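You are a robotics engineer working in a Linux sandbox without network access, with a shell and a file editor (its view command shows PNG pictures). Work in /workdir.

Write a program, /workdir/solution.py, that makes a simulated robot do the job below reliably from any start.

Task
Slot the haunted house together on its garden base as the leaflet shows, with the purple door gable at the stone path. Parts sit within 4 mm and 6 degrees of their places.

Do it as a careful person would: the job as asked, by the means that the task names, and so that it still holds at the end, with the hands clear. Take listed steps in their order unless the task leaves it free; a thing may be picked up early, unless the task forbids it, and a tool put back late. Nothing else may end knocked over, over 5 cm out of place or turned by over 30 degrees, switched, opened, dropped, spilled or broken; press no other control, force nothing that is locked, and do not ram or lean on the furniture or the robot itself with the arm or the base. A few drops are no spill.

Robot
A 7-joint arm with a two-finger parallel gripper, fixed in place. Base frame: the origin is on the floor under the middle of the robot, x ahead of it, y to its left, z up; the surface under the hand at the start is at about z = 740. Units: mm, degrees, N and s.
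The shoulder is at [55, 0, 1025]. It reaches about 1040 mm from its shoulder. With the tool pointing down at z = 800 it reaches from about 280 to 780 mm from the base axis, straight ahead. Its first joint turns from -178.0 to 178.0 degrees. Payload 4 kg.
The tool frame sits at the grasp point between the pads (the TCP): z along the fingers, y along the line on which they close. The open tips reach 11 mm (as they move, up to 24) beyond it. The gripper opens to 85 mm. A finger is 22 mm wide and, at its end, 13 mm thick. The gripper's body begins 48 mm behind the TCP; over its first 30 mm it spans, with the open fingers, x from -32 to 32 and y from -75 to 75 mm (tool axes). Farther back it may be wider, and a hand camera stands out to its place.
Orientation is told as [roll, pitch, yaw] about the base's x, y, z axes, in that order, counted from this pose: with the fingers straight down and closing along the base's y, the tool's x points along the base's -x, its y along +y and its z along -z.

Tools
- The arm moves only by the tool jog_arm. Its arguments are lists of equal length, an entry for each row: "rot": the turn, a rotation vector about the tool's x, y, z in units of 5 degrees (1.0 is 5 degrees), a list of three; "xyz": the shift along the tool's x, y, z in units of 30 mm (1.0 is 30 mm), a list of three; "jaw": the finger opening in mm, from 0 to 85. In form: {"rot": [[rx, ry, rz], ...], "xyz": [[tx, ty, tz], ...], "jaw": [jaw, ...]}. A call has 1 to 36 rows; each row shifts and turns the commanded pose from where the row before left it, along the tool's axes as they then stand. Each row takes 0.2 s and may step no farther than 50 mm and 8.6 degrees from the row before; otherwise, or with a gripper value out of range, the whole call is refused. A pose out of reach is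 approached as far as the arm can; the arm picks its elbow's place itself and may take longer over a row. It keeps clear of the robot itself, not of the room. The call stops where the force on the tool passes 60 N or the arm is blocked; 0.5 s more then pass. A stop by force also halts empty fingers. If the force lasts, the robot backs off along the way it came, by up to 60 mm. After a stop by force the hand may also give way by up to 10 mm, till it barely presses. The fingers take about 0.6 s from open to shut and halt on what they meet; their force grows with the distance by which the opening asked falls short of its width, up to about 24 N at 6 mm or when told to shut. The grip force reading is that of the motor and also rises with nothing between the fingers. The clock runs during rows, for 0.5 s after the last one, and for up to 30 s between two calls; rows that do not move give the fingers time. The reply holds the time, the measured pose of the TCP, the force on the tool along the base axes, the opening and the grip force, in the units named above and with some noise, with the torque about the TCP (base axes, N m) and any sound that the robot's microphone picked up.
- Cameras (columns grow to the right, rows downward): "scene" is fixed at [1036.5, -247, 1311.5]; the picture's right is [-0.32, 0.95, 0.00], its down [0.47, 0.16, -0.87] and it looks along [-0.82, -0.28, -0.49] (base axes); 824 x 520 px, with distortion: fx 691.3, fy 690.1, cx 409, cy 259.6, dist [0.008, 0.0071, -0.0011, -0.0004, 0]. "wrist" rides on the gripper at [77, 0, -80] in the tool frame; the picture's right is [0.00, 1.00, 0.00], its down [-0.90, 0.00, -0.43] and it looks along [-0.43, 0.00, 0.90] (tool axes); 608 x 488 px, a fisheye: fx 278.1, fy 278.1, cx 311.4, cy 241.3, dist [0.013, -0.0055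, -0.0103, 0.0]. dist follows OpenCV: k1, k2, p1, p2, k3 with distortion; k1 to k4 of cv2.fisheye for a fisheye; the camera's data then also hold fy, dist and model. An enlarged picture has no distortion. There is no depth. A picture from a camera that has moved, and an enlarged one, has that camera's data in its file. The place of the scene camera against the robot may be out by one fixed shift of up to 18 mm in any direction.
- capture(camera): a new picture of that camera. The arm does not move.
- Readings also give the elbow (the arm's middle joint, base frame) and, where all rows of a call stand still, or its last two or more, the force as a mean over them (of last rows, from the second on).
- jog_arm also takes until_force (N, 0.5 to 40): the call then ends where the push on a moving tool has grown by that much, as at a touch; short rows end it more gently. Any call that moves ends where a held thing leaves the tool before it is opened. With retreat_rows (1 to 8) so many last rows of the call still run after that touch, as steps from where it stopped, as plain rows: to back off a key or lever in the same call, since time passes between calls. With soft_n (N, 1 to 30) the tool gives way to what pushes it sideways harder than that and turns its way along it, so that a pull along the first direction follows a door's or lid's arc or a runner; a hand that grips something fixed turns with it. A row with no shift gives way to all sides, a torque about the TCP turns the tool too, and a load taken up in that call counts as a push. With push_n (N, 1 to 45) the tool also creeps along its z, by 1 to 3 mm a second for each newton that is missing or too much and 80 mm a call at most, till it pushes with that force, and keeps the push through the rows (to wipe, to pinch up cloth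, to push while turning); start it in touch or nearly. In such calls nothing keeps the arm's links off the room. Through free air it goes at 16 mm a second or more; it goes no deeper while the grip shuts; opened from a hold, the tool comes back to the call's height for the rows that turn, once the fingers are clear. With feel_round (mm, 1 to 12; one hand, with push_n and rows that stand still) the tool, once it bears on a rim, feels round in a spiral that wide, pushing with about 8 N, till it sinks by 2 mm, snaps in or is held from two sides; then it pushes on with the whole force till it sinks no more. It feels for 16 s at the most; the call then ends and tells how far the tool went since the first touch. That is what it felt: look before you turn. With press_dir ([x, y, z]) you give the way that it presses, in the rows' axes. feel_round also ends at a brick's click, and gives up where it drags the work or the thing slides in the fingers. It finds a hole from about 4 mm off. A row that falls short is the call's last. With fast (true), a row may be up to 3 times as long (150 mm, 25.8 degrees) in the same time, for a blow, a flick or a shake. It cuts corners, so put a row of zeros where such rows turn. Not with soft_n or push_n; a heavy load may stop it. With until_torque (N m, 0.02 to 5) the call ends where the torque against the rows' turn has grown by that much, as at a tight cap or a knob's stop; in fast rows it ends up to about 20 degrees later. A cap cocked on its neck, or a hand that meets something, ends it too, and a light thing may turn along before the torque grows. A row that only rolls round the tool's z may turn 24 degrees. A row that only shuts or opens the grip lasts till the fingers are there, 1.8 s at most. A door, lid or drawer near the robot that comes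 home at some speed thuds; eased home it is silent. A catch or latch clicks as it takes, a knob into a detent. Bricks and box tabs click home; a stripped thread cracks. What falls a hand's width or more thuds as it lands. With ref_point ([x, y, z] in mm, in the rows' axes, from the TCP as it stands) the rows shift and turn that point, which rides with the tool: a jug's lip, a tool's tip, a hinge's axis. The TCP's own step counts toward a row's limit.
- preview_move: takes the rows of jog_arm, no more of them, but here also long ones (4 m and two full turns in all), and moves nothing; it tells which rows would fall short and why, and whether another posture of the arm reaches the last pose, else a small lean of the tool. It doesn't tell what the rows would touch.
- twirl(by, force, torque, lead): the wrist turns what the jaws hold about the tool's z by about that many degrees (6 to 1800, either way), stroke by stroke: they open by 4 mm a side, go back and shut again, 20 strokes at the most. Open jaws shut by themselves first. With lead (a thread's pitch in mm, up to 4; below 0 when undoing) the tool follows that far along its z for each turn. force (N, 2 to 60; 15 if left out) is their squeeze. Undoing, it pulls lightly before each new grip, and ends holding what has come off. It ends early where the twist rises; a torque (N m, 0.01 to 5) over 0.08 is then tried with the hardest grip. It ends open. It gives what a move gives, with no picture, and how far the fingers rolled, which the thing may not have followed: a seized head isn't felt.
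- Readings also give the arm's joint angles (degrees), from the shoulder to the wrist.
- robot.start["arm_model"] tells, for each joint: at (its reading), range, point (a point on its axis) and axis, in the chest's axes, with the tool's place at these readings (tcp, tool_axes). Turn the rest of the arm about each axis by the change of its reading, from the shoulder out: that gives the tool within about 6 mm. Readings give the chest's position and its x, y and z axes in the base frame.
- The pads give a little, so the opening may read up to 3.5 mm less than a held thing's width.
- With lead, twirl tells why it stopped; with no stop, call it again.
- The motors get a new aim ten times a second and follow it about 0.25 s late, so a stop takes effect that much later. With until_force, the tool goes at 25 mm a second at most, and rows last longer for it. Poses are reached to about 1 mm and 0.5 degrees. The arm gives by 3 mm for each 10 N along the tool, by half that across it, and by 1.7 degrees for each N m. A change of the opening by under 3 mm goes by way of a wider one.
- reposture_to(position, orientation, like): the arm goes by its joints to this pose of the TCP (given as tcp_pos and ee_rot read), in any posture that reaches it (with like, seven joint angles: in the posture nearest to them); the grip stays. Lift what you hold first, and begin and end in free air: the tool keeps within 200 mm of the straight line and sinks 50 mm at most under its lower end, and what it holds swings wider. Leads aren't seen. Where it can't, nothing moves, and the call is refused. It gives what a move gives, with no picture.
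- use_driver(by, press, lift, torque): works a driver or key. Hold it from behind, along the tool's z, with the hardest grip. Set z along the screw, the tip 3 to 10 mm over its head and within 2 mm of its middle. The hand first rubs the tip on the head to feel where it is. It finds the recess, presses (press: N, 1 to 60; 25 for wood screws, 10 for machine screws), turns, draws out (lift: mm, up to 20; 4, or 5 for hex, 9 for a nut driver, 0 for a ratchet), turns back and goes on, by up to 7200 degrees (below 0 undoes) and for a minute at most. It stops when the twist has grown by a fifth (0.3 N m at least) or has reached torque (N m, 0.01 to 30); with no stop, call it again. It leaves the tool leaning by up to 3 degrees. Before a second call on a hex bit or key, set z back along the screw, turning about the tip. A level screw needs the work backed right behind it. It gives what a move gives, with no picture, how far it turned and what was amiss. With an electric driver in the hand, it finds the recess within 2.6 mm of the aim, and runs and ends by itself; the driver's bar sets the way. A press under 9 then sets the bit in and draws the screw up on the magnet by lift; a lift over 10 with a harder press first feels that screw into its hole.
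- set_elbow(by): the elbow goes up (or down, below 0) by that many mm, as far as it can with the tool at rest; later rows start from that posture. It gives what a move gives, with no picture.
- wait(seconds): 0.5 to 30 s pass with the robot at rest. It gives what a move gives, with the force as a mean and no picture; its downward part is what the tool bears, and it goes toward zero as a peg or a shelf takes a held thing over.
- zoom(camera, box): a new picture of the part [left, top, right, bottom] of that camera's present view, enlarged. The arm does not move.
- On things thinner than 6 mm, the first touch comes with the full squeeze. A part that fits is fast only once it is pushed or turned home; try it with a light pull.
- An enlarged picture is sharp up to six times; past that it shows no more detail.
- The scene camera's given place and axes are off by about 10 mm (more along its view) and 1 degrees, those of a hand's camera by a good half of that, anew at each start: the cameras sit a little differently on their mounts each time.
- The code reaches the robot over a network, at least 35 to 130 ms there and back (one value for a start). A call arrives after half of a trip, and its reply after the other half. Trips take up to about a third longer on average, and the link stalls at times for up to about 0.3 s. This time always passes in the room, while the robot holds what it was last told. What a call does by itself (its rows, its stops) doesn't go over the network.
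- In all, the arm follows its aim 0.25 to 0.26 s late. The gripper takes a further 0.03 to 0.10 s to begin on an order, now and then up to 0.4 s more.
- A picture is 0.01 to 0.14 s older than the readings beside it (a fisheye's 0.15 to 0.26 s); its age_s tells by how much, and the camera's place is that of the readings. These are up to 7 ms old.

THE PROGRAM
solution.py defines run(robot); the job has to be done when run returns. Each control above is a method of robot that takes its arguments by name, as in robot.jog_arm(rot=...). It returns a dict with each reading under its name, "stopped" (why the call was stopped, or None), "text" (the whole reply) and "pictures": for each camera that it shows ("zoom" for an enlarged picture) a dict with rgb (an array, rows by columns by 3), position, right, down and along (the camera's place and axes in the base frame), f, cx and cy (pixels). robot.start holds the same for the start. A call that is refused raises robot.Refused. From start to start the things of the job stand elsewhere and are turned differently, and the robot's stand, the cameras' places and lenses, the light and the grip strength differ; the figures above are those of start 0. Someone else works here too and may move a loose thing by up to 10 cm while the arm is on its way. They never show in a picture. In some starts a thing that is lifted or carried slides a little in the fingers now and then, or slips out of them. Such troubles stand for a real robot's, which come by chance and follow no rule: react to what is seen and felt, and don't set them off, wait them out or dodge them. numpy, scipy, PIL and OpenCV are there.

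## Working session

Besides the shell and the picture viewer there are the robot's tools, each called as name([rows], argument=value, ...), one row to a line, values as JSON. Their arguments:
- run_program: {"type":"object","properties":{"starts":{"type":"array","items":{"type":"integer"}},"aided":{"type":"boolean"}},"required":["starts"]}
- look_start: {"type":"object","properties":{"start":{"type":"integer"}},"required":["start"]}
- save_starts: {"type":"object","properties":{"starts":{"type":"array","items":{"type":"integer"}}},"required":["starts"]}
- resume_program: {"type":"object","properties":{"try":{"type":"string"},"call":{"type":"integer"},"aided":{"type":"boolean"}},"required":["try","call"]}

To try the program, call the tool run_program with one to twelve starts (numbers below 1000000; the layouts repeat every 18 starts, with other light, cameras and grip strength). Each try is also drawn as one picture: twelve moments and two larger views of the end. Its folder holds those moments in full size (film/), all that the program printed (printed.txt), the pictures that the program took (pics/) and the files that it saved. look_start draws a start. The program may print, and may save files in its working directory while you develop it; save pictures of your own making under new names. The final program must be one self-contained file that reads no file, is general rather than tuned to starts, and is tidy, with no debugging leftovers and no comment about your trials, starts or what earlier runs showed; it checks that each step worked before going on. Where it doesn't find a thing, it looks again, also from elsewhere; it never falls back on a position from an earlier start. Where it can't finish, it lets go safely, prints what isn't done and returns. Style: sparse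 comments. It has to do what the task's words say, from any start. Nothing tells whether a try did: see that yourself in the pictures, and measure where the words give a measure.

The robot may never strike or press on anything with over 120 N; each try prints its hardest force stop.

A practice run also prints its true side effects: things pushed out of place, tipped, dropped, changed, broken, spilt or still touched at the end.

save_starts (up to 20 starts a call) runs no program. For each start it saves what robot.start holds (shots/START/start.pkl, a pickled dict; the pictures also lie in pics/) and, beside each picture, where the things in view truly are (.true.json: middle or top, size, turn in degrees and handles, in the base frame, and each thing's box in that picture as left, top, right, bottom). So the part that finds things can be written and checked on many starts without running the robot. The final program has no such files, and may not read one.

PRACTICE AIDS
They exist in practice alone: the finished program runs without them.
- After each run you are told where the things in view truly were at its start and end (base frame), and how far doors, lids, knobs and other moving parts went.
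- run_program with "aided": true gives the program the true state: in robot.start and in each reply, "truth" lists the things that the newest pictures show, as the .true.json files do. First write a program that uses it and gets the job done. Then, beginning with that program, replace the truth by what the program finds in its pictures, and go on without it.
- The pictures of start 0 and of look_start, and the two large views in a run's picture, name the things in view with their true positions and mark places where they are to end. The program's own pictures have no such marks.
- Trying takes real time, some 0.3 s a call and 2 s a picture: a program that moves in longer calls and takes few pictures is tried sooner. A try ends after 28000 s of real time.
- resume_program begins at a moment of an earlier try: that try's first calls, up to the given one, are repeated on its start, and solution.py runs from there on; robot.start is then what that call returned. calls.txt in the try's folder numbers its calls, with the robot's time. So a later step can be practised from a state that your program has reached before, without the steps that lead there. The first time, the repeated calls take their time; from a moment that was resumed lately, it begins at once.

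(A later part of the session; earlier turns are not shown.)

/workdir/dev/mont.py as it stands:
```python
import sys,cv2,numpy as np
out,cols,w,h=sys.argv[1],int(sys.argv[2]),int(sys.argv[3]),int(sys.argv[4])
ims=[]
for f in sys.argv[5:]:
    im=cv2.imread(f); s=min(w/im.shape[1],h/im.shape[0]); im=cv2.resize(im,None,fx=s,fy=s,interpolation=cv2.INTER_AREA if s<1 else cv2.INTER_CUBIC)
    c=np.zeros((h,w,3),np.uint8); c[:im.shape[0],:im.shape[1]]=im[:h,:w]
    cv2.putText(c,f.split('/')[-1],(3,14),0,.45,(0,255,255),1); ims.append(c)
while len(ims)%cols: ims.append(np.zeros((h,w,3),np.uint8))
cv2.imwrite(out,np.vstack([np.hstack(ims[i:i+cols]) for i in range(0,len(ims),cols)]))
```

```bash
cd /workdir; sed -n 330,640p dev/vision.py; cat dev/off.py dev/ev.py dev/t16.py dev/t15.py dev/chk.py /tmp/sub.py
```

```text
            xy = xy * (1 + k1 * np.minimum(r2, 1) + k2 * np.minimum(r2, 1) ** 2)
        return xy * (pic['f'], pic.get('fy', pic['f'])) + (pic['cx'], pic['cy'])

    def shows(self, uv, border=1):
        return ((uv > border) & (uv < self.size - 1 - border)).all(-1)

    def sample(self, uv, blur=0):
        rgb = cv2.GaussianBlur(self.rgb, (0, 0), blur) if blur else self.rgb
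        return np.stack([map_coordinates(rgb[..., c], [uv[..., 1], uv[..., 0]], order=1, mode='nearest')
                         for c in range(3)], -1)

    def unlike(self, rgb, colour):
        dull, bright = np.moveaxis(TINTS[colour], -2, 0)
        off, span = (tint(rgb) - self.camera.cast - dull) / SPREAD, (bright - dull) / SPREAD
        shade = ((off * span).sum(-1) / ((span ** 2).sum(-1) + 1e-6)).clip(0, 1)
        return ((off - shade[..., None] * span) ** 2).sum(-1)

    def covered(self, things):
        """The pixels that show the hand or these things."""
        mask = np.zeros(self.rgb.shape[:2], np.uint8)
        for prism, T in self.blockers + [(p, thing.T) for thing in things for p in thing.prisms]:
            uv = self.project(carry(T, prism.skin()))
            mask[tuple(uv[self.shows(uv)].astype(int).T[::-1])] = 1
        return cv2.morphologyEx(mask, cv2.MORPH_CLOSE, np.ones((9, 9))) > 0

    def clear(self, points, world):
        """Which points nothing hides."""
        free = np.ones(len(points), bool)
        for prism, T in self.blockers + [(p, thing.T) for thing in world for p in thing.prisms]:
            free[free] = ~prism.hides(T, points[free], self.T[:3, 3])
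        return free

    def outline(self, things, world):
        """The edge samples of these things that ought to show."""
        e = np.vstack([placed(thing.T, prism.edges) for thing in things for prism in thing.prisms])
        sight = self.T[:3, 3] - e[:, :3]
        e = e[((sight * e[:, 9:12]).sum(1) > 0.03 * norm(sight)) & self.shows(self.project(e[:, :3]), 6)]
        at, across = self.across(e)
        breadth = -((self.project(e[:, :3] + e[:, 6:9] * e[:, 13:]) - at) * across).sum(1)
        e = e[breadth > 4]
        return e[self.clear(e[:, :3] + 0.05 * e[:, 9:12] + 0.3 * e[:, 6:9], world)]

    def across(self, edges):
        """Where edge samples fall in the picture, and the way out of their surfaces."""
        at = self.project(edges[:, :3])
        along = self.project(edges[:, :3] + 0.5 * edges[:, 3:6]) - at
        out = np.c_[along[:, 1], -along[:, 0]] / (norm(along)[:, None] + 1e-9)
        inward = self.project(edges[:, :3] + 0.5 * edges[:, 6:9]) - at
        return at, out * -np.sign((out * inward).sum(1))[:, None]

    def profile(self, edges, at, out, span, step):
        """Along each sample's normal: the offsets (pixels) of steps out of its colour, and their worth."""
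        n = int(span / step) + 5
        s = np.arange(-n, n + 1) * step
        rgb = self.sample(at[:, None] + s[None, :, None] * out[:, None], max(0.7, 0.6 * step))
        slope = norm(rgb[:, 2:] - rgb[:, :-2])
        level = norm(rgb[:, 2:] + rgb[:, :-2]) / 2 + 25
        unlike = self.unlike(rgb, edges[:, 12].astype(int)[:, None])
        inner, outer = unlike[:, :-6], unlike[:, 6:]
        a, b, c = slope[:, 1:-3], slope[:, 2:-2], slope[:, 3:-1]
        contrast = b / level[:, 2:-2]
        worth = contrast / (contrast + 0.15) * np.exp(-inner / 8) * np.where(outer > inner + 1, 1, 0.5)
        worth *= (b >= a) & (b > c) & (contrast > 0.04)
        return s[3:-3] + step * np.clip((a - c) / np.minimum(2 * (a - 2 * b + c), -1e-6), -0.5, 0.5), worth

    def scale(self, edges):
        return self.picture['f'] / norm(edges[:, :3] - self.T[:3, 3])

    def match(self, edges, reach):
        """For each sample, where within reach (mm) its surface's colour ends."""
        (at, out), scale = self.across(edges), self.scale(edges)
        span = np.maximum(reach * scale, 1.5)[:, None]
        s, worth = self.profile(edges, at, out, span.max(), max(0.75, np.median(span) / 14))
        worth *= np.exp(-0.4 * (s / span) ** 2) * (abs(s) <= span + 0.4)
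        best = np.arange(len(edges)), worth.argmax(1)
        return at + s[best][:, None] * out, out, scale, worth[best] > 0.1


def family(thing, world):
    return [t for t in world if thing in (t, t.parent)]


def vote(views, thing, world, spread):
    """Shifts and turns a thing over the table, by up to spread, to where its edges have most support."""
    hinge, nudges = thing.hinge, np.diag([spread, spread, 0.6 * spread])
    line = np.linspace(-1, 1, 21)
    grid = np.stack(np.meshgrid(line, line, line), -1).reshape(-1, 3)
    support = -0.01 * norm(grid)
    for view in views:
        edges = view.outline(family(thing, world), world)
        if len(edges) < 12:
            continue
        at, out = view.across(edges)
        points = carry(inv(hinge), edges[:, :3])
        rates = np.array([((view.project(carry(hinge @ flat(x, y, 0, yaw), points)) - at) * out).sum(1) * 20
                          for x, y, yaw in nudges / 20])
        step = max(0.75, 0.3 * np.median(view.scale(edges)))
        _, worth = view.profile(edges, at, out, min(abs(rates).sum(0).max(), 150), step)
        width = np.maximum(0.04 * norm(rates.T) / step, 1)[:, None]
        worth = np.max([np.roll(worth, k, 1) * np.exp(-0.5 * (k / width) ** 2) for k in range(-6, 7)], 0)
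        for row, rate in zip(worth, rates.T):
            support += np.interp(grid @ rate / step, np.arange(len(row)) - len(row) // 2, row, 0, 0)
    x, y, yaw = grid[support.argmax()] @ nudges
    thing.put(hinge @ flat(x, y, 0, yaw) @ inv(hinge) @ thing.T, thing.parent)


def fit(views, thing, world, slack, reaches, hinge=None, with_mount=False):
    """Fits a thing's pose, and its parts with it, to the edges in these views.

    slack is how far it may be off along and about the axes of hinge. Returns the
    share of the edges that were found where the fit puts them.
    """
    group, hinge = family(thing, world), thing.hinge if hinge is None else hinge
    camera, first, first_mount = views[0].camera, inv(hinge) @ thing.T, views[0].camera.mount
    slack = np.r_[slack, [8, 8, 8, 1.5, 1.5, 1.5] if with_mount else np.zeros(6)]
    free, own = np.flatnonzero(slack), np.concatenate([prism.edges[:, 12] for prism in thing.prisms])
    x, share = np.zeros(12), 0.0
    for reach in reaches:
        sights, notes, total = [], [], 0.1
        for view in views:
            edges = view.outline(group, world)
            if len(edges):
                spot, out, scale, ok = view.match(edges, reach)
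                # Edges that run one way in a picture count about as much as those that run the other way.
                upright, mine = abs(out[:, 0]) > abs(out[:, 1]), np.isin(edges[:, 12], own)
                weight = np.where(mine, 1, 0.3)
                weight /= np.where(upright, weight[upright].sum(), weight[~upright].sum()) + 12
                total += weight.sum()
                sights.append((view, carry(inv(thing.T), edges[ok, :3]), spot[ok], out[ok]))
                notes += list(np.c_[scale, weight, np.where(mine, 0.1, PLAY)][ok])
        if len(notes) < 12:
            return 0.0
        scale, weight, play = np.transpose(notes)

        def misses(x):
            T, mount = hinge @ pose(x[:3], x[3:6]) @ first, first_mount @ pose(x[6:9], x[9:])
            return np.concatenate([((v.project(carry(T, p), v.given @ mount if with_mount else None) - spot)
                                    * out).sum(1) for v, p, spot, out in sights])

        for soft in (0.6, 0.3, 0.2, 0.15):
            miss = misses(x)
            J = np.stack([(misses(x + 0.01 * np.eye(12)[k]) - miss) / 0.01 for k in free], 1)
            width = np.maximum(np.maximum(soft * reach, play) * scale, 0.5)
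            w = 30 * weight / (0.5 + (play * scale) ** 2) / (1 + (miss / width) ** 2) ** 2
            H = J.T @ (J * w[:, None]) + np.diag(slack[free] ** -2.0)
            x[free] -= np.linalg.solve(H, J.T @ (w * miss) + x[free] / slack[free] ** 2)
        thing.put(hinge @ pose(x[:3], x[3:6]) @ first, thing.parent)
        camera.mount = first_mount @ pose(x[6:9], x[9:])
        share = weight[abs(misses(x)) < np.maximum(np.maximum(0.45, play) * scale, 1.0)].sum() / total
    return share


def patches(kind):
    """Rows of point and colour by which a thing is known from afar; colour -1 - c means anything but c."""
    def ring(a, b, z, colour):
        return [(*p, z, -1 - COLOUR[colour]) for t in np.linspace(-0.9, 0.9, 6)
                for p in ((a, t * b), (-a, t * b), (t * a, b), (t * a, -b))]

    if kind == 'base':
        rows = [(x, y, 0, COLOUR['green']) for x, y in grid(oblong(-97, 97, -72, 72), 24) if x > -10 or y > -15]
        rows += [(x, y, 0, COLOUR['pumpkin']) for x in (-80, -72, -64) for y in (-46, -53)]
        rows += [(x, y, 0, COLOUR['stone']) for x in (-32, -24) for y in (-28, -48, -68)]
        rows += ring(109, 84, 0, 'green')
    elif kind == 'rack':
        rows = [(x, y, 0, COLOUR['wood']) for x, y in grid(oblong(-59, 59, -93, 93), 26)] + ring(71, 105, 0, 'wood')
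    elif kind == 'roof':
        rows = [(x, y, 70.7 - 1.09 * abs(x), COLOUR['slate']) for x, y in grid(oblong(-61, 61, -50, 50), 17)]
        rows += [(0, 0, z, COLOUR['brick']) for z in (76, 82)]
        rows += [(x, y, max(2, 70.7 - 1.09 * abs(x)), c) for x, y, _, c in ring(71, 60, 0, 'slate')]
    else:
        outline, edges = SHAPES[kind][0].outline, SHAPES[kind][0].edges
        colour, step = edges[0, 12], np.sqrt(cv2.contourArea(outline.astype(np.float32)) / 26)
        prints = PRINTS.get(kind, [])
        rows = [(x, 0, z, colour) for x, z in grid(outline, step)
                if not any(abs(x - a) < w + 1 and abs(z - b) < h + 1 for _, a, b, w, h in prints)]
        rows += [(a + u * w, 0, b + v * h, COLOUR[ink]) for ink, a, b, w, h in prints
                 for u, v in oblong(-0.45, 0.45, -0.45, 0.45)]
        halo = (edges[:, :3] - 6 * edges[:, 6:9])[(edges[:, 12] == colour) & (edges[:, 1] > 0)]
        halo = halo[~within(outline, halo[:, ::2])]
        rows += [(x, 0, z, -1 - colour) for x, _, z in halo[::len(halo) // 20]]
    return np.array(rows, float)


def search(views, rows, centre, z, radius, turn, cell):
    """The level pose near centre at which these patches best match the pictures, and its score."""
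    pad, n = int(150 / cell), int(radius / cell)
    line = np.arange(-n - pad, n + pad + 1) * cell
    ground = np.stack(np.meshgrid(line + centre[0], line + centre[1], indexing='ij'), -1)
    keys = [(int(c), 8 * round(h / 8)) for h, c in rows[:, 2:]]
    spots, likeness, maps = {}, {}, {}
    for colour, h in set(keys):
        plain = max(colour, -1 - colour)
        if h not in spots:
            points = np.dstack([ground, np.full(ground.shape[:2], z + h)])
            spots[h] = [v.project(points).astype(np.float32) for v in views]
        if plain not in likeness:
            likeness[plain] = [cv2.GaussianBlur(np.exp(-v.unlike(v.rgb, plain) / 4), (0, 0), 1.2) for v in views]
        total = sum(cv2.remap(like, uv, None, cv2.INTER_LINEAR) for like, uv in zip(likeness[plain], spots[h]))
        seen = sum(v.shows(uv) for v, uv in zip(views, spots[h]))
        maps[colour, h] = (total / np.maximum(seen, 1) * (1 if colour >= 0 else -1)).astype(np.float32)
    best = (-np.inf, None)
    for yaw in range(-turn, turn, 6):
        score = np.zeros((2 * n + 1, 2 * n + 1), np.float32)
        for key, (i, j, _) in zip(keys, np.rint(carry(flat(0, 0, 0, yaw), rows[:, :3]) / cell).astype(int) + pad):
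            score += maps[key][i:i + 2 * n + 1, j:j + 2 * n + 1]
        i, j = np.unravel_index(score.argmax(), score.shape)
        if score[i, j] > best[0]:
            best = (score[i, j], flat(*ground[i + pad, j + pad], z, yaw))
    return best[1], best[0] / (rows[:, 3] >= 0).sum()


def tiles_of(kind):
    size = np.sqrt(cv2.contourArea(SHAPES[kind][0].outline.astype(np.float32)) / 30) if kind != 'roof' else 24
    rows = np.vstack([prism.tiles(size) for prism in SHAPES[kind]])
    rows[rows[:, 6] == COLOUR['rim'], 3:6] *= 2
    for ink, a, b, w, h in PRINTS.get(kind, []):
        rows = rows[(abs(rows[:, 0] - a) > w + 1) | (abs(rows[:, 2] - b) > h + 1)]
        rows = np.vstack([rows] + [(a + u * w, 2 * side, b + v * h, 0, side * 2 * w * h, 0, COLOUR[ink])
                                   for u, v in ((-0.4, -0.4), (0.4, 0.4)) for side in (-1, 1)])
    return rows


class Evidence:
    """A view made straight, holding for some colours the log odds that a pixel shows them rather than its surroundings."""

    def __init__(self, view, inks, known, centre, radius):
        self.eye, self.back = view.T[:3, 3].astype(np.float32), inv(view.T).astype(np.float32)
        distance = norm(centre - self.eye)
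        self.f = float(min(view.picture['f'], 1.8 * distance))
        rays = np.dstack([*np.meshgrid(*[(np.arange(700) - 350) / self.f] * 2), np.ones((700, 700))])
        uv = view.project(carry(view.T, rays)).astype(np.float32)
        rgb = cv2.GaussianBlur(view.rgb, (0, 0), 0.3 * view.picture['f'] / self.f)
        rgb, covered = (cv2.remap(layer, uv, None, cv2.INTER_LINEAR) for layer in (rgb, view.covered(known).astype(np.float32)))
        free = (1 - 0.8 * covered) * (rgb.max(-1) > 12)
        rays = rays @ view.T[:3, :3].T
        ground = self.eye + rays * (centre[2] - self.eye[2]) / np.minimum(rays[..., 2:], -1e-3)
        shades = tint(rgb) / SPREAD
        bins = tuple(np.moveaxis(((shades - shades.min((0, 1))) * 3).astype(int), -1, 0))
        counts = np.zeros([b.max() + 1 for b in bins])
        np.add.at(counts, bins, free * (0.05 + (norm(ground - centre) < max(radius, 120))))
        common = gaussian_filter(counts / counts.sum() * 27, (0.9, 0.9, 2.5), mode='constant')[bins] + 0.002
        sharp = (rgb.mean(-1) / 60).clip(0.7, 3)
        odds = [free * np.log(0.2 + 0.1 * sharp * np.exp(-sharp * view.unlike(rgb, ink)) / common).clip(None, 2.5) for ink in inks]
        self.layers = [np.array([cv2.GaussianBlur(layer.astype(np.float32), (0, 0), blur * self.f / distance) for layer in odds])
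                       for blur in (2.0, 0.6)]

    def at(self, points, inks, level):
        x, y, z = np.moveaxis(points @ self.back[:3, :3].T + self.back[:3, 3], -1, 0)
        scale = self.f / np.maximum(z, 1)
        u, v = ((w * scale + 350.5).clip(0, 699).astype(np.int32) for w in (x, y))
        return self.layers[level].take((inks * 700 + v) * 700 + u)


def hunt(views, kind, known, relief, centre, radius):
    """Scores and poses, turned any way, at which a thing explains the pictures and rests on something."""
    rows, random = tiles_of(kind).astype(np.float32), np.random.default_rng(0)
    inks, which = np.unique(rows[:, 6].astype(int), return_inverse=True)
    which = which.astype(np.int32)
    sights = [Evidence(view, inks, known, centre, radius) for view in views]
    middle, area = rows[:, :3].mean(0), norm(rows[:, 3:6]).sum() / 2 * len(views)
    crest, trough = cv2.dilate(relief.map, np.ones((7, 7))), cv2.erode(relief.map, np.ones((7, 7)))

    def score(turns, places, level):
        turns, places = turns.astype(np.float32), places.astype(np.float32)
        points, total = rows[:, :3] @ turns.swapaxes(1, 2) + places[:, None], 0
        for sight in sights:
            ray = ((sight.eye - places)[:, None] @ turns)[:, 0] - middle
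            total += ((ray / norm(ray)[:, None] @ rows[:, 3:6].T).clip(0) * sight.at(points, which, level)).sum(1)
        cells = relief.cells(points)
        afloat = (points[..., 2] - crest[cells]).min(1) - (14 if kind == 'roof' else 3)
        sunk = (trough[cells] - points[..., 2]).max(1) - 3
        away = norm((places + turns @ middle - centre)[:, :2]) / radius
        return total / area - 0.03 * (afloat.clip(0) + sunk.clip(0)) - 0.2 * away ** 4

    spots = centre + random.normal(0, radius / 2, (400000, 3))
    spots[:, 2] = relief.map[relief.cells(spots)] + random.exponential(25, len(spots))
    odds = np.array([sum(sight.at(spots, ink, 1) for sight in sights) for ink in range(len(inks))]).clip(0.01) ** 3
    odds *= np.sqrt(np.bincount(which, norm(rows[:, 3:6])))[:, None]
    ink, spot = np.divmod(random.choice(odds.size, 40000, p=odds.ravel() / odds.sum()), len(spots))
    anchors = ((which == ink[:, None]) + random.random((len(ink), len(rows)))).argmax(1)
    angles = random.uniform(-180, 180, (len(ink), 3))
    angles[::2, 1], angles[::4, 0] = random.choice([0, 90], len(ink) // 2), 0
    turns = Rotation.from_euler('yxz', angles, degrees=True).as_matrix()
    places = spots[spot] - (turns @ rows[anchors, :3, None])[..., 0]
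    for count, level, sizes in ((1000, 0, np.geomspace(9, 3, 70)), (300, 1, np.geomspace(5, 0.7, 220))):
        scores = score(turns, places, level)
        keep = scores.argsort()[-count:]
        turns, places, scores = turns[keep], places[keep], scores[keep]
        for size in sizes:
            tried = Rotation.from_rotvec(random.normal(0, 1.8 * size, (count, 3)), degrees=True).as_matrix() @ turns
            there = places + (turns - tried) @ middle + random.normal(0, 0.6 * size, places.shape)
            new = score(tried, there, level)
            better = new > scores
            turns[better], places[better], scores[better] = tried[better], there[better], new[better]
    found, marks = [], []
    for k in scores.argsort()[::-1]:
        T = pose(places[k], Rotation.from_matrix(turns[k]).as_rotvec(degrees=True))
        mark = carry(T, [middle, middle + (0, 0, 30)])
        if len(found) < 8 and all(norm(mark - other).max() > 12 for other in marks):
            found.append((scores[k], T))
            marks.append(mark)
    return found
import sys, json, pickle, glob, types, os
import numpy as np
V=os.environ.get('V',''); src=''.join(open(f'/workdir/dev/{f}.py').read()+'\n' for f in ('vision'+V,'arm','job'))+open('/workdir/dev/tail.py').read().replace('OPTIONS','dict(loud=1)')
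exec(src)
from dbg import overlay
print=_print
def rundir(run): return run if '/' in str(run) else sorted(glob.glob(f'/workdir/runs/{run}*'),key=len)[0]
def logof(run):
    d=rundir(run); L=pickle.load(open(d+'/log.pkl','rb'))
    L={e['n']:e for e in L}
    for f in glob.glob(d+'/jpg*.pkl'):
        for n,j in pickle.load(open(f,'rb')): L[n]['jpg']=j
    return L
def jobof(e):
    j=_unpack(pickle.loads(e['state']),types.SimpleNamespace(start=e['last'])); j.arm.can_pass=lambda p:True
    return j
def viewof(e,j=None):
    j=j or jobof(e); st=pickle.loads(e['state'])
    pic=dict(list(e['pic'].values())[0]); pic['rgb']=cv2.imdecode(e['jpg'][0],1)[...,::-1].copy()
    return View(pic,j.wrist,hand_shape(st['T'],st['opening']))
"""ev.py what run...: replays relocate / hold / check pictures offline"""
import sys,re; sys.path.insert(0,'/workdir/dev')
from off import *
import off
what=sys.argv[1]
def truth_of(e,name,at):
    ts=[t for t in e['truth'] if t['name']==name]
    return min(ts,key=lambda t:norm(at-t['centre'])) if ts else None
NAME=dict(base='garden base',rack='slotted block',tree='bare tree',side='house side',roof='house roof')
off.print=lambda *a:None
for run in sys.argv[2:]:
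    L=logof(run); rows=[]; first={}
    for line in open(rundir(run)+'/dbg.txt'):
        m=re.match(r'\[(\d+) \d+s\] +(relocate|hold|check) (\S+)',line)
        if not m or m[2]!=what: continue
        n=int(m[1]); e=L[n]; j=jobof(e); v=viewof(e,j); j.picture=lambda p=None:v
        if what=='relocate':
            c=[t for t in j.world if t.kind==m[3] and t.parent is None]
            eye=v.T; t=min(c,key=lambda t:norm(v.project(t.hinge[:3,3])-v.size/2))
            share=j.refine(t,[v],(5,)); mid=t.hinge[:3,3]-j.arm.offset
            tr=truth_of(e,NAME.get(t.kind,t.kind),mid)
            d=(mid-tr['centre']) if tr else np.zeros(3); dy=wrap(2*(bearing(t.T[:,0])-tr['yaw']))/2 if tr and 'yaw' in tr else 0
            rows.append((n,share,*d[:2],dy))
            if share<0.62 or norm(d[:2])>1.8 or abs(dy)>1.1: print(run,n,t.kind,f'{share:.2f}',d[:2].round(1),round(dy,1),'was',line.split(m[3])[1][:6])
        if what=='hold':
            p=j.held; moved='] [' in line and len(line.split('[')[2].split())>1
            if moved and 'h' in first and j.grasp.way==FACES: j.first_hold=first['h']; p.local=first['l']
            j.measure_hold(moved)
            if not moved: first['h']=p.local
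            first['l']=p.local
            mid=p.hinge[:3,3]-j.arm.offset; tr=truth_of(e,NAME.get(p.kind,p.kind),mid); d=(mid-tr['centre'])@p.T[:3,:3]
            rows.append((n,0,*d))
            if norm(d)>1.6: print(run,n,p.kind,moved,d.round(1))
    r=np.array(rows); print(run,len(r),'mean',r[:,1:].mean(0).round(2),'sd',r[:,1:].std(0).round(2))
import sys,re,time; sys.path.insert(0,'/workdir/dev')
from off import *
import off; off.print=lambda *a:None
C=pickle.load(open('/workdir/dev/cases.pkl','rb')); good=tot=0
for run,n,kind,how,e in C:
    j=jobof(e); ps=[p for p in j.parts if p.kind==kind and p.stage==LOOSE and p in j.world]
    if not ps: print(run,n,kind,how,'in a slot'); continue
    p=ps[0]; t=time.time(); mv=j.moves(p); c=p.hinge[:3,3]; tot+=1; good+=bool(mv)
    print(run,n,kind,how,'r',round(norm((c-j.arm.shoulder)[:2])),'z',round(c[2]-j.table),'n',p.T[2,:3].round(2),f'{time.time()-t:.0f}s',(round(mv[0][0]),mv[0][1].way,mv[0][1].width,round(tilt_of(p.T@mv[0][1].tool))) if mv else 'NONE <<<<<<')
print(good,tot)
import sys,time; sys.path.insert(0,'/workdir/dev')
from off import *
a=sys.argv[1:]; ims=[]
for run,n in zip(a[::2],a[1::2]):
    L=logof(run); j=jobof(L[int(n)+1]) 
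    for p in j.parts:
        if p.stage!=LOOSE or p not in j.world: continue
        t=time.time(); o=sorted(j.drags(p),key=lambda o:o[0]); print(run,n,p.kind,len(o),round(time.time()-t,1),'moves',len(j.moves(p)),[(round(c),round(bearing(s))) for c,_,s in o[:6]],p.T[2,:3].round(2))
        r=j.relief(p); im=cv2.cvtColor(((r.map-j.table)*1.2+40).clip(0,255).astype(np.uint8),cv2.COLOR_GRAY2BGR)
        sk=carry(p.T,p.skin); im[r.cells(sk)]=np.c_[np.zeros(len(sk)),(sk[:,2]-j.table)*3,np.full(len(sk),255)].clip(0,255)
        c=r.cells(p.hinge[:3,3]); im=cv2.resize(im[c[0]-90:c[0]+90,c[1]-90:c[1]+90],None,fx=3,fy=3,interpolation=0)
        if o:
            _,T,s=o[0]; tip=carry(T,(0,0,25)); px=lambda q:tuple(int(v) for v in ((q-p.hinge[:3,3])[1::-1]*1.5+270))
            cv2.arrowedLine(im,px(tip),px(tip+s),(0,255,0),2); cv2.line(im,px(carry(T,(0,-13,25))),px(carry(T,(0,13,25))),(255,0,0),2)
        f=f'/tmp/d{len(ims)}.png'; cv2.imwrite(f,im); ims.append(f)
os.system(f'python3 /workdir/dev/mont.py /workdir/dev/m.png 3 480 480 '+' '.join(ims))
"""chk.py < lines 'start | base x y z yaw | door ... ' as pasted from the truth printout"""
import sys,re,numpy as np
SEAT={'window gable':[(-28,56,811)],'door gable':[(-28,-20,811)],'ghost':[(60,-48,778)],'bare tree':[(68,30,796)],'house roof':[(-28,18,860)],'house side':[(-70,18,791),(14,18,791)]}
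for line in sys.stdin:
    if not line.strip(): continue
    items=[(m[1].strip(),np.array(eval(m[2])),float(m[3])) for m in re.finditer(r'([a-z ]+) middle (\[[^\]]*\]), turned (-?[\d.]+)',line)]
    _,b,a=[i for i in items if i[0]=='garden base'][0]; c,s=np.cos(np.radians(a)),np.sin(np.radians(a)); worst=(0,''); wa=0; n=0
    for k,p,y in items:
        if k in SEAT:
            d=p-b; q=np.array([c*d[0]+s*d[1],-s*d[0]+c*d[1],p[2]]); e=min(np.linalg.norm(q-t) for t in SEAT[k]); n+=1
            per=180 if k in('house side','house roof') else 360
            da=abs((y-a-(90 if k=='house side' else 0)+per/2)%per-per/2); worst=max(worst,(e,k)); wa=max(wa,da)
    print(line.split()[0],n,'parts; worst',round(worst[0],1),'mm',worst[1],wa,'deg')
def sub(f,a,b,n=1):
    f='/workdir/dev/'+f+'.py'; s=open(f).read(); assert s.count(a)>=1,(f,a); assert n==0 or s.count(a)==n,(f,a,s.count(a)); open(f,'w').write(s.replace(a,b))
```

```bash
cd /workdir; for f in vision arm job; do cp dev/$f.py dev/${f}_v8.py; done; export OMP_NUM_THREADS=1; ls runs/022_start123; grep -n "hold" runs/022_start123/dbg.txt | head -30; time python3 dev/ev.py hold 022_start123 021_start122 021_start124 021_start125
```

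```text
calls.txt
dbg.txt
film
film.png
jpg0.pkl
jpg1.pkl
log.pkl
pics
printed.txt
solution.py
12:[100 236s]   hold 0.86 [0.35 0.86] [-1.25  0.57  0.12 -0.01  0.2   0.82]
14:[102 238s]   hold 0.80 [0.35 0.8 ] [ 0.24  0.24 -0.22  0.07  0.46  0.03]
26:[127 287s]   hold 0.93 [0.35 0.7  0.77 0.93 0.93 0.6 ] [ 0.17  0.39  0.24 -0.72  0.02 -0.04]
28:[129 289s]   hold 0.93 [0.35 0.75 0.75 0.93 0.93 0.85] [ 0.08  0.45 -0.8  -0.06  0.09 -0.11]
32:[134 304s]   hold 0.93 [0.35 0.93 0.93 0.93 0.93 0.93] [ 0.34 -0.57  0.02  0.52 -0.08  0.08]
37:[141 313s]   hold 0.93 [0.35 0.93 0.93 0.93 0.93 0.93] [-0.41  0.09  0.06  0.23 -0.14 -0.04]
48:[154 331s]   hold 0.92 [0.35 0.92] [-0.86  0.42  0.09 -0.1   0.36  0.03]
50:[156 333s]   hold 0.93 [0.35 0.67 0.93 0.93 0.93 0.78 0.93 0.35 0.33 0.33 0.31 0.31 0.17 0.16 0.16 0.18] [ 0.13  0.07 -0.23  0.04 -0.07  0.01]
54:[162 351s]   hold 0.93 [0.35 0.63 0.93 0.93 0.7  0.67 0.67 0.66 0.67 0.44 0.33 0.3  0.3  0.24 0.19 0.18] [ 1.02 -0.2   0.78  0.02 -0.06  0.08]
59:[168 358s]   hold 0.92 [0.35 0.79 0.92 0.92 0.77 0.76 0.79 0.71 0.54 0.39 0.35 0.31 0.29 0.2  0.23 0.17] [-0.28  0.07 -0.98 -0.04  0.08 -0.  ]
63:[171 362s]   hold 0.92 [0.35 0.77 0.92 0.92 0.75 0.72 0.7  0.68 0.67 0.4  0.37 0.33 0.31 0.25 0.23 0.15] [ 0.09 -0.08  0.17  0.05 -0.01  0.01]
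68:[176 369s]   hold 0.93 [0.35 0.69 0.93 0.92 0.93 0.79 0.8  0.59 0.42 0.4  0.38 0.33 0.31 0.21 0.19 0.18] [-0.43  0.04 -0.46  0.04  0.04 -0.09]
72:[179 372s]   hold 0.92 [0.35 0.8  0.92 0.92 0.73 0.75 0.72 0.66 0.55 0.4  0.36 0.32 0.31 0.18 0.24 0.22] [ 0.35  0.13  0.13 -0.09 -0.03  0.04]
77:[185 380s]   hold 0.94 [0.35 0.78 0.94 0.94 0.78 0.79 0.78 0.69 0.54 0.4  0.34 0.32 0.31 0.24 0.18 0.17] [-0.01 -0.01 -0.05  0.03 -0.01 -0.07]
81:[188 384s]   hold 0.93 [0.35 0.78 0.93 0.91 0.77 0.79 0.79 0.74 0.55 0.4  0.36 0.32 0.31 0.25 0.23 0.15] [-0.12  0.04  0.18  0.07  0.04 -0.05]
86:[194 402s]   hold 0.93 [0.35 0.54 0.93 0.93 0.73 0.72 0.69 0.68 0.55 0.34 0.33 0.32 0.31 0.3  0.16 0.15] [-0.15  0.09 -0.21 -0.1  -0.03  0.07]
91:[198 408s]   hold 0.92 [0.35 0.52 0.92 0.92 0.75 0.77 0.76 0.75 0.68 0.31 0.28 0.27 0.26 0.24 0.17 0.17] [ 0.18 -0.01 -0.03 -0.03  0.02  0.02]
95:[201 411s]   hold 0.93 [0.35 0.59 0.93 0.93 0.75 0.76 0.76 0.75 0.68 0.37 0.32 0.31 0.3  0.18 0.16 0.15] [ 0.02  0.05 -0.09  0.05 -0.04 -0.1 ]
100:[206 417s]   hold 0.92 [0.35 0.56 0.92 0.92 0.79 0.8  0.8  0.79 0.56 0.38 0.33 0.32 0.3  0.18 0.17 0.17] [-0.22 -0.3   0.01  0.02  0.04  0.14]
104:[209 421s]   hold 0.93 [0.35 0.53 0.93 0.93 0.73 0.77 0.76 0.75 0.74 0.35 0.32 0.31 0.31 0.14 0.16 0.15] [ 0.2   0.16  0.07 -0.04 -0.08 -0.04]
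109:[213 427s]   hold 0.93 [0.35 0.69 0.93 0.93 0.93 0.78 0.8  0.8  0.36 0.35 0.34 0.31 0.31 0.21 0.17 0.17] [-0.25  0.11 -0.32 -0.03  0.05 -0.05]
113:[216 431s]   hold 0.94 [0.35 0.64 0.75 0.94 0.75 0.76 0.76 0.76 0.68 0.35 0.32 0.31 0.3  0.18 0.17 0.15] [ 0.33 -0.02 -0.12  0.05 -0.    0.  ]
118:[224 442s]   hold 0.93 [0.35 0.57 0.93 0.93 0.77 0.77 0.76 0.76 0.59 0.48 0.26 0.25 0.16 0.18 0.17 0.17] [-0.15  0.07  0.06 -0.01  0.01 -0.04]
122:[227 446s]   hold 0.94 [0.35 0.51 0.94 0.94 0.93 0.77 0.74 0.76 0.58 0.39 0.38 0.36 0.35 0.17 0.16 0.14] [ 0.05  0.04 -0.27 -0.02 -0.05 -0.01]
127:[231 452s]   hold 0.91 [0.35 0.49 0.91 0.89 0.73 0.73 0.72 0.71 0.67 0.41 0.22 0.19 0.17 0.17 0.16 0.14] [ 0.25 -0.2   0.35  0.02 -0.    0.07]
131:[234 456s]   hold 0.94 [0.35 0.51 0.94 0.94 0.67 0.73 0.74 0.74 0.75 0.3  0.29 0.27 0.26 0.17 0.16 0.14] [-0.1  -0.04 -0.08 -0.01 -0.03  0.05]
136:[238 463s]   hold 0.93 [0.35 0.62 0.93 0.93 0.93 0.77 0.76 0.76 0.55 0.28 0.27 0.24 0.19 0.17 0.18 0.23] [-0.43  0.09 -0.43 -0.03  0.07 -0.06]
147:[251 488s]   hold 0.93 [0.35 0.93] [-0.75  0.32  0.01 -0.16  0.06  0.02]
149:[253 490s]   hold 0.93 [0.35 0.62 0.93 0.93 0.93 0.74 0.62 0.62 0.27 0.26 0.92 0.15 0.26 0.15 0.13] [-0.22  0.12 -0.01  0.04 -0.03 -0.08]
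196:[328 610s]   hold 0.66 [0.35 0.5  0.6  0.6  0.61 0.66 0.63 0.51 0.41 0.41 0.41 0.32 0.39 0.37 0.3 ] [ 0.13 -0.48 -6.05  0.55  0.12 -0.31]
022_start123 129 window gable True [-0.5 -0.7 -1.9]
022_start123 134 window gable True [ 0.1  0.3 -2. ]
022_start123 162 window gable True [-0.9  0.2  5.5]
022_start123 168 window gable True [-1.6 -0.6  4.2]
022_start123 171 window gable True [-0.9  0.1  4.3]
022_start123 176 window gable True [-0.8 -0.1  4.7]
022_start123 179 window gable True [-0.9  0.1  4. ]
022_start123 185 window gable True [-1.1 -0.3  4.4]
022_start123 188 window gable True [-0.6 -0.1  4.3]
022_start123 194 window gable True [-0.  -0.2  3.7]
022_start123 198 window gable True [-0.7 -0.8  4. ]
022_start123 201 window gable True [-1.1 -0.7  4.6]
022_start123 206 window gable True [-0.8 -0.5  4. ]
022_start123 209 window gable True [-0.9 -0.7  4.4]
022_start123 213 window gable True [-0.5 -0.6  3.9]
022_start123 216 window gable True [-0.4 -0.7  4.3]
022_start123 224 window gable True [-0.1 -0.2  3.5]
022_start123 227 window gable True [-0.2 -0.5  3.3]
022_start123 231 window gable True [-1.1  0.1  3.9]
022_start123 234 window gable True [-0.8 -0.2  4.3]
022_start123 238 window gable True [-0.2 -0.2  3.1]
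022_start123 328 window gable True [7.6 0.7 1.3]
022_start123 332 window gable True [7.6 0.6 8.3]
022_start123 335 window gable True [6.8 0.6 7.5]
022_start123 347 window gable True [6.8 0.7 6.2]
022_start123 350 window gable True [6.3 0.4 5.3]
022_start123 357 window gable True [7.  0.  6.9]
022_start123 360 window gable True [6.8 0.6 5.3]
022_start123 366 window gable True [5.9 0.4 5. ]
022_start123 369 window gable True [ 6.6 -0.   6.5]
022_start123 373 window gable True [5.9 0.8 5.6]
022_start123 376 window gable True [ 5.9 -0.2  5.3]
022_start123 384 window gable True [ 6.4 -0.2 12.9]
022_start123 387 window gable True [ 5.6 -0.1 12.8]
022_start123 391 window gable True [6.  0.  5.2]
022_start123 394 window gable True [5.9 0.6 5. ]
022_start123 399 window gable True [6.6 0.2 5.6]
022_start123 437 window gable True [ 0.8  0.2 -1.9]
022_start123 442 window gable True [ 0.5  0.7 -1.8]
022_start123 53 mean [0.   1.75 0.02 3.3 ] sd [0.   3.16 0.47 3.31]
021_start122 29 window gable True [-0.1 -0.7  5.3]
021_start122 36 window gable True [-0.4 -0.6  6.3]
021_start122 74 side True [-0.7 -0.1  2.4]
021_start122 169 ghost True [-0.6 -0.5  1.6]
021_start122 199 tree True [-0.1 -0.6  1.6]
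021_start122 28 mean [ 0.   -0.13 -0.32  1.2 ] sd [0.   0.36 0.52 1.41]
021_start124 42 window gable True [-0.3 -0.5  2. ]
021_start124 154 roof True [ 0.5 -0.3 -1.6]
021_start124 32 mean [ 0.   -0.19 -0.21 -0.48] sd [0.   0.36 0.3  0.72]
021_start125 24 window gable True [ 0.6 -0.2  5.3]
021_start125 31 window gable True [-0.8 -0.3 -1.3]
021_start125 66 door gable True [-0.4 -0.3 -1.7]
021_start125 88 side True [-1.  -0.9 -1.8]
021_start125 93 side True [0.  0.1 1.7]
021_start125 98 side True [-0.6  0.1  1.7]
021_start125 30 mean [ 0.   -0.16 -0.36 -0.03] sd [0.   0.41 0.46 1.26]
real	3m54.417s
user	3m30.052s
sys	0m0.784s
```

```bash
cd /workdir; export OMP_NUM_THREADS=1; cat dev/show.py; sed -n 190,215p runs/022_start123/dbg.txt | cut -c1-220; python3 dev/show.py 022_start123 253 328 162 129
```

```text
"""show.py run n n ... [run n ...]: pictures with the model as believed just after each"""
import sys; sys.path.insert(0,'/workdir/dev')
from off import *
ims=[]
for a in sys.argv[1:]:
    if not a.isdigit(): L=logof(a); continue
    n=max(k for k in L if k<=int(a) and L[k]["pic"]); v=viewof(L[n]); j=jobof(L[n+1] if n+1 in L else L[n]); j.arm.now=L[n]['last']
    im=overlay(v,j.world,j.world,1.5)
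    f=f'/tmp/o{len(ims)}_{n}.png'; cv2.imwrite(f,im); ims.append(f)
os.system(f'python3 /workdir/dev/mont.py /workdir/dev/m.png {min(3,len(ims))} 608 608 '+' '.join(ims))
[320 596s]   relocate base 0.00 [0. 0. 0. 0. 0. 0.]
[321 596s] find base 0.26 0.00 [ 319.6 -609.1  755.3   -0.    -0.  -165.3]
[323 600s] find base 0.88 0.91 [ 323.6 -637.1  755.3   -0.    -0.  -171.3]
[323 600s] Setback: the window gable would not go in
[325 604s]   relocate rack 0.61 [-0.42 -0.03  0.    0.    0.   -0.01]
[327 610s]   relocate rack 0.93 [-0.1  -0.3   0.    0.    0.    0.01]
[328 610s]   hold 0.66 [0.35 0.5  0.6  0.6  0.61 0.66 0.63 0.51 0.41 0.41 0.41 0.32 0.39 0.37 0.3 ] [ 0.13 -0.48 -6.05  0.55  0.12 -0.31]
[328 610s]      truth: est-true [7.4 0.6 8.4] tilt est/true 0.6 12 <<<<<
[329 613s]   entry [ 2.68  0.34 18.25] [ 0.19 -0.15 -0.35]
[330 614s]   down True [ 2.53  0.71 18.26] [-0.4, 0.3, 0.0]
[331 614s]   relocate rack 0.93 [ 0.09 -0.03  0.    0.    0.   -0.01]
[332 614s]   hold 0.73 [0.35 0.61 0.61 0.61 0.72 0.73 0.66 0.65 0.44 0.45 0.45 0.34 0.19 0.34 0.34] [ 0.04  0.76  0.05 -0.89 -0.08  0.52]
[332 614s]      truth: est-true [7.6 0.6 8.3] tilt est/true 0.3 12 <<<<<
[332 614s]   seated True [ 2.62 -0.25 18.31]
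[334 617s]   relocate rack 0.93 [-0.11  0.22  0.    0.    0.    0.01]
[335 617s]   hold 0.68 [0.35 0.61 0.61 0.61 0.53 0.68 0.53 0.53 0.42 0.43 0.44 0.43 0.19 0.4  0.29] [-0.04 -0.69 -0.16  0.9   0.08 -0.54]
[335 617s]      truth: est-true [6.8 0.6 7.5] tilt est/true 0.6 12 <<<<<
[344 628s]   entry [ 0.12  0.68 17.05] [-0.05  0.15 -0.15]
[345 630s]   down True [ 0.32  0.94 17.25] [0.0, -1.2, 0.7]
[346 630s]   relocate rack 0.93 [-0.11 -0.03  0.    0.    0.    0.04]
[347 630s]   hold 0.73 [0.35 0.62 0.62 0.63 0.73 0.69 0.67 0.51 0.36 0.44 0.44 0.44 0.39 0.33 0.37] [ 0.15  0.82 -1.04 -0.95 -0.16  0.56]
[347 630s]      truth: est-true [6.8 0.7 6.2] tilt est/true 0.9 11 <<<<<
[347 630s]   seated True [ 0.95 -0.07 16.22]
[349 632s]   relocate rack 0.93 [0.02 0.03 0.   0.   0.   0.02]
[350 632s]   hold 0.67 [0.35 0.38 0.62 0.63 0.63 0.67 0.51 0.5  0.36 0.43 0.43 0.42 0.41 0.4  0.31] [-0.07 -0.76 -1.23  0.8   0.11 -0.46]
[350 632s]      truth: est-true [6.3 0.4 5.4] tilt est/true 0.2 11 <<<<<
```

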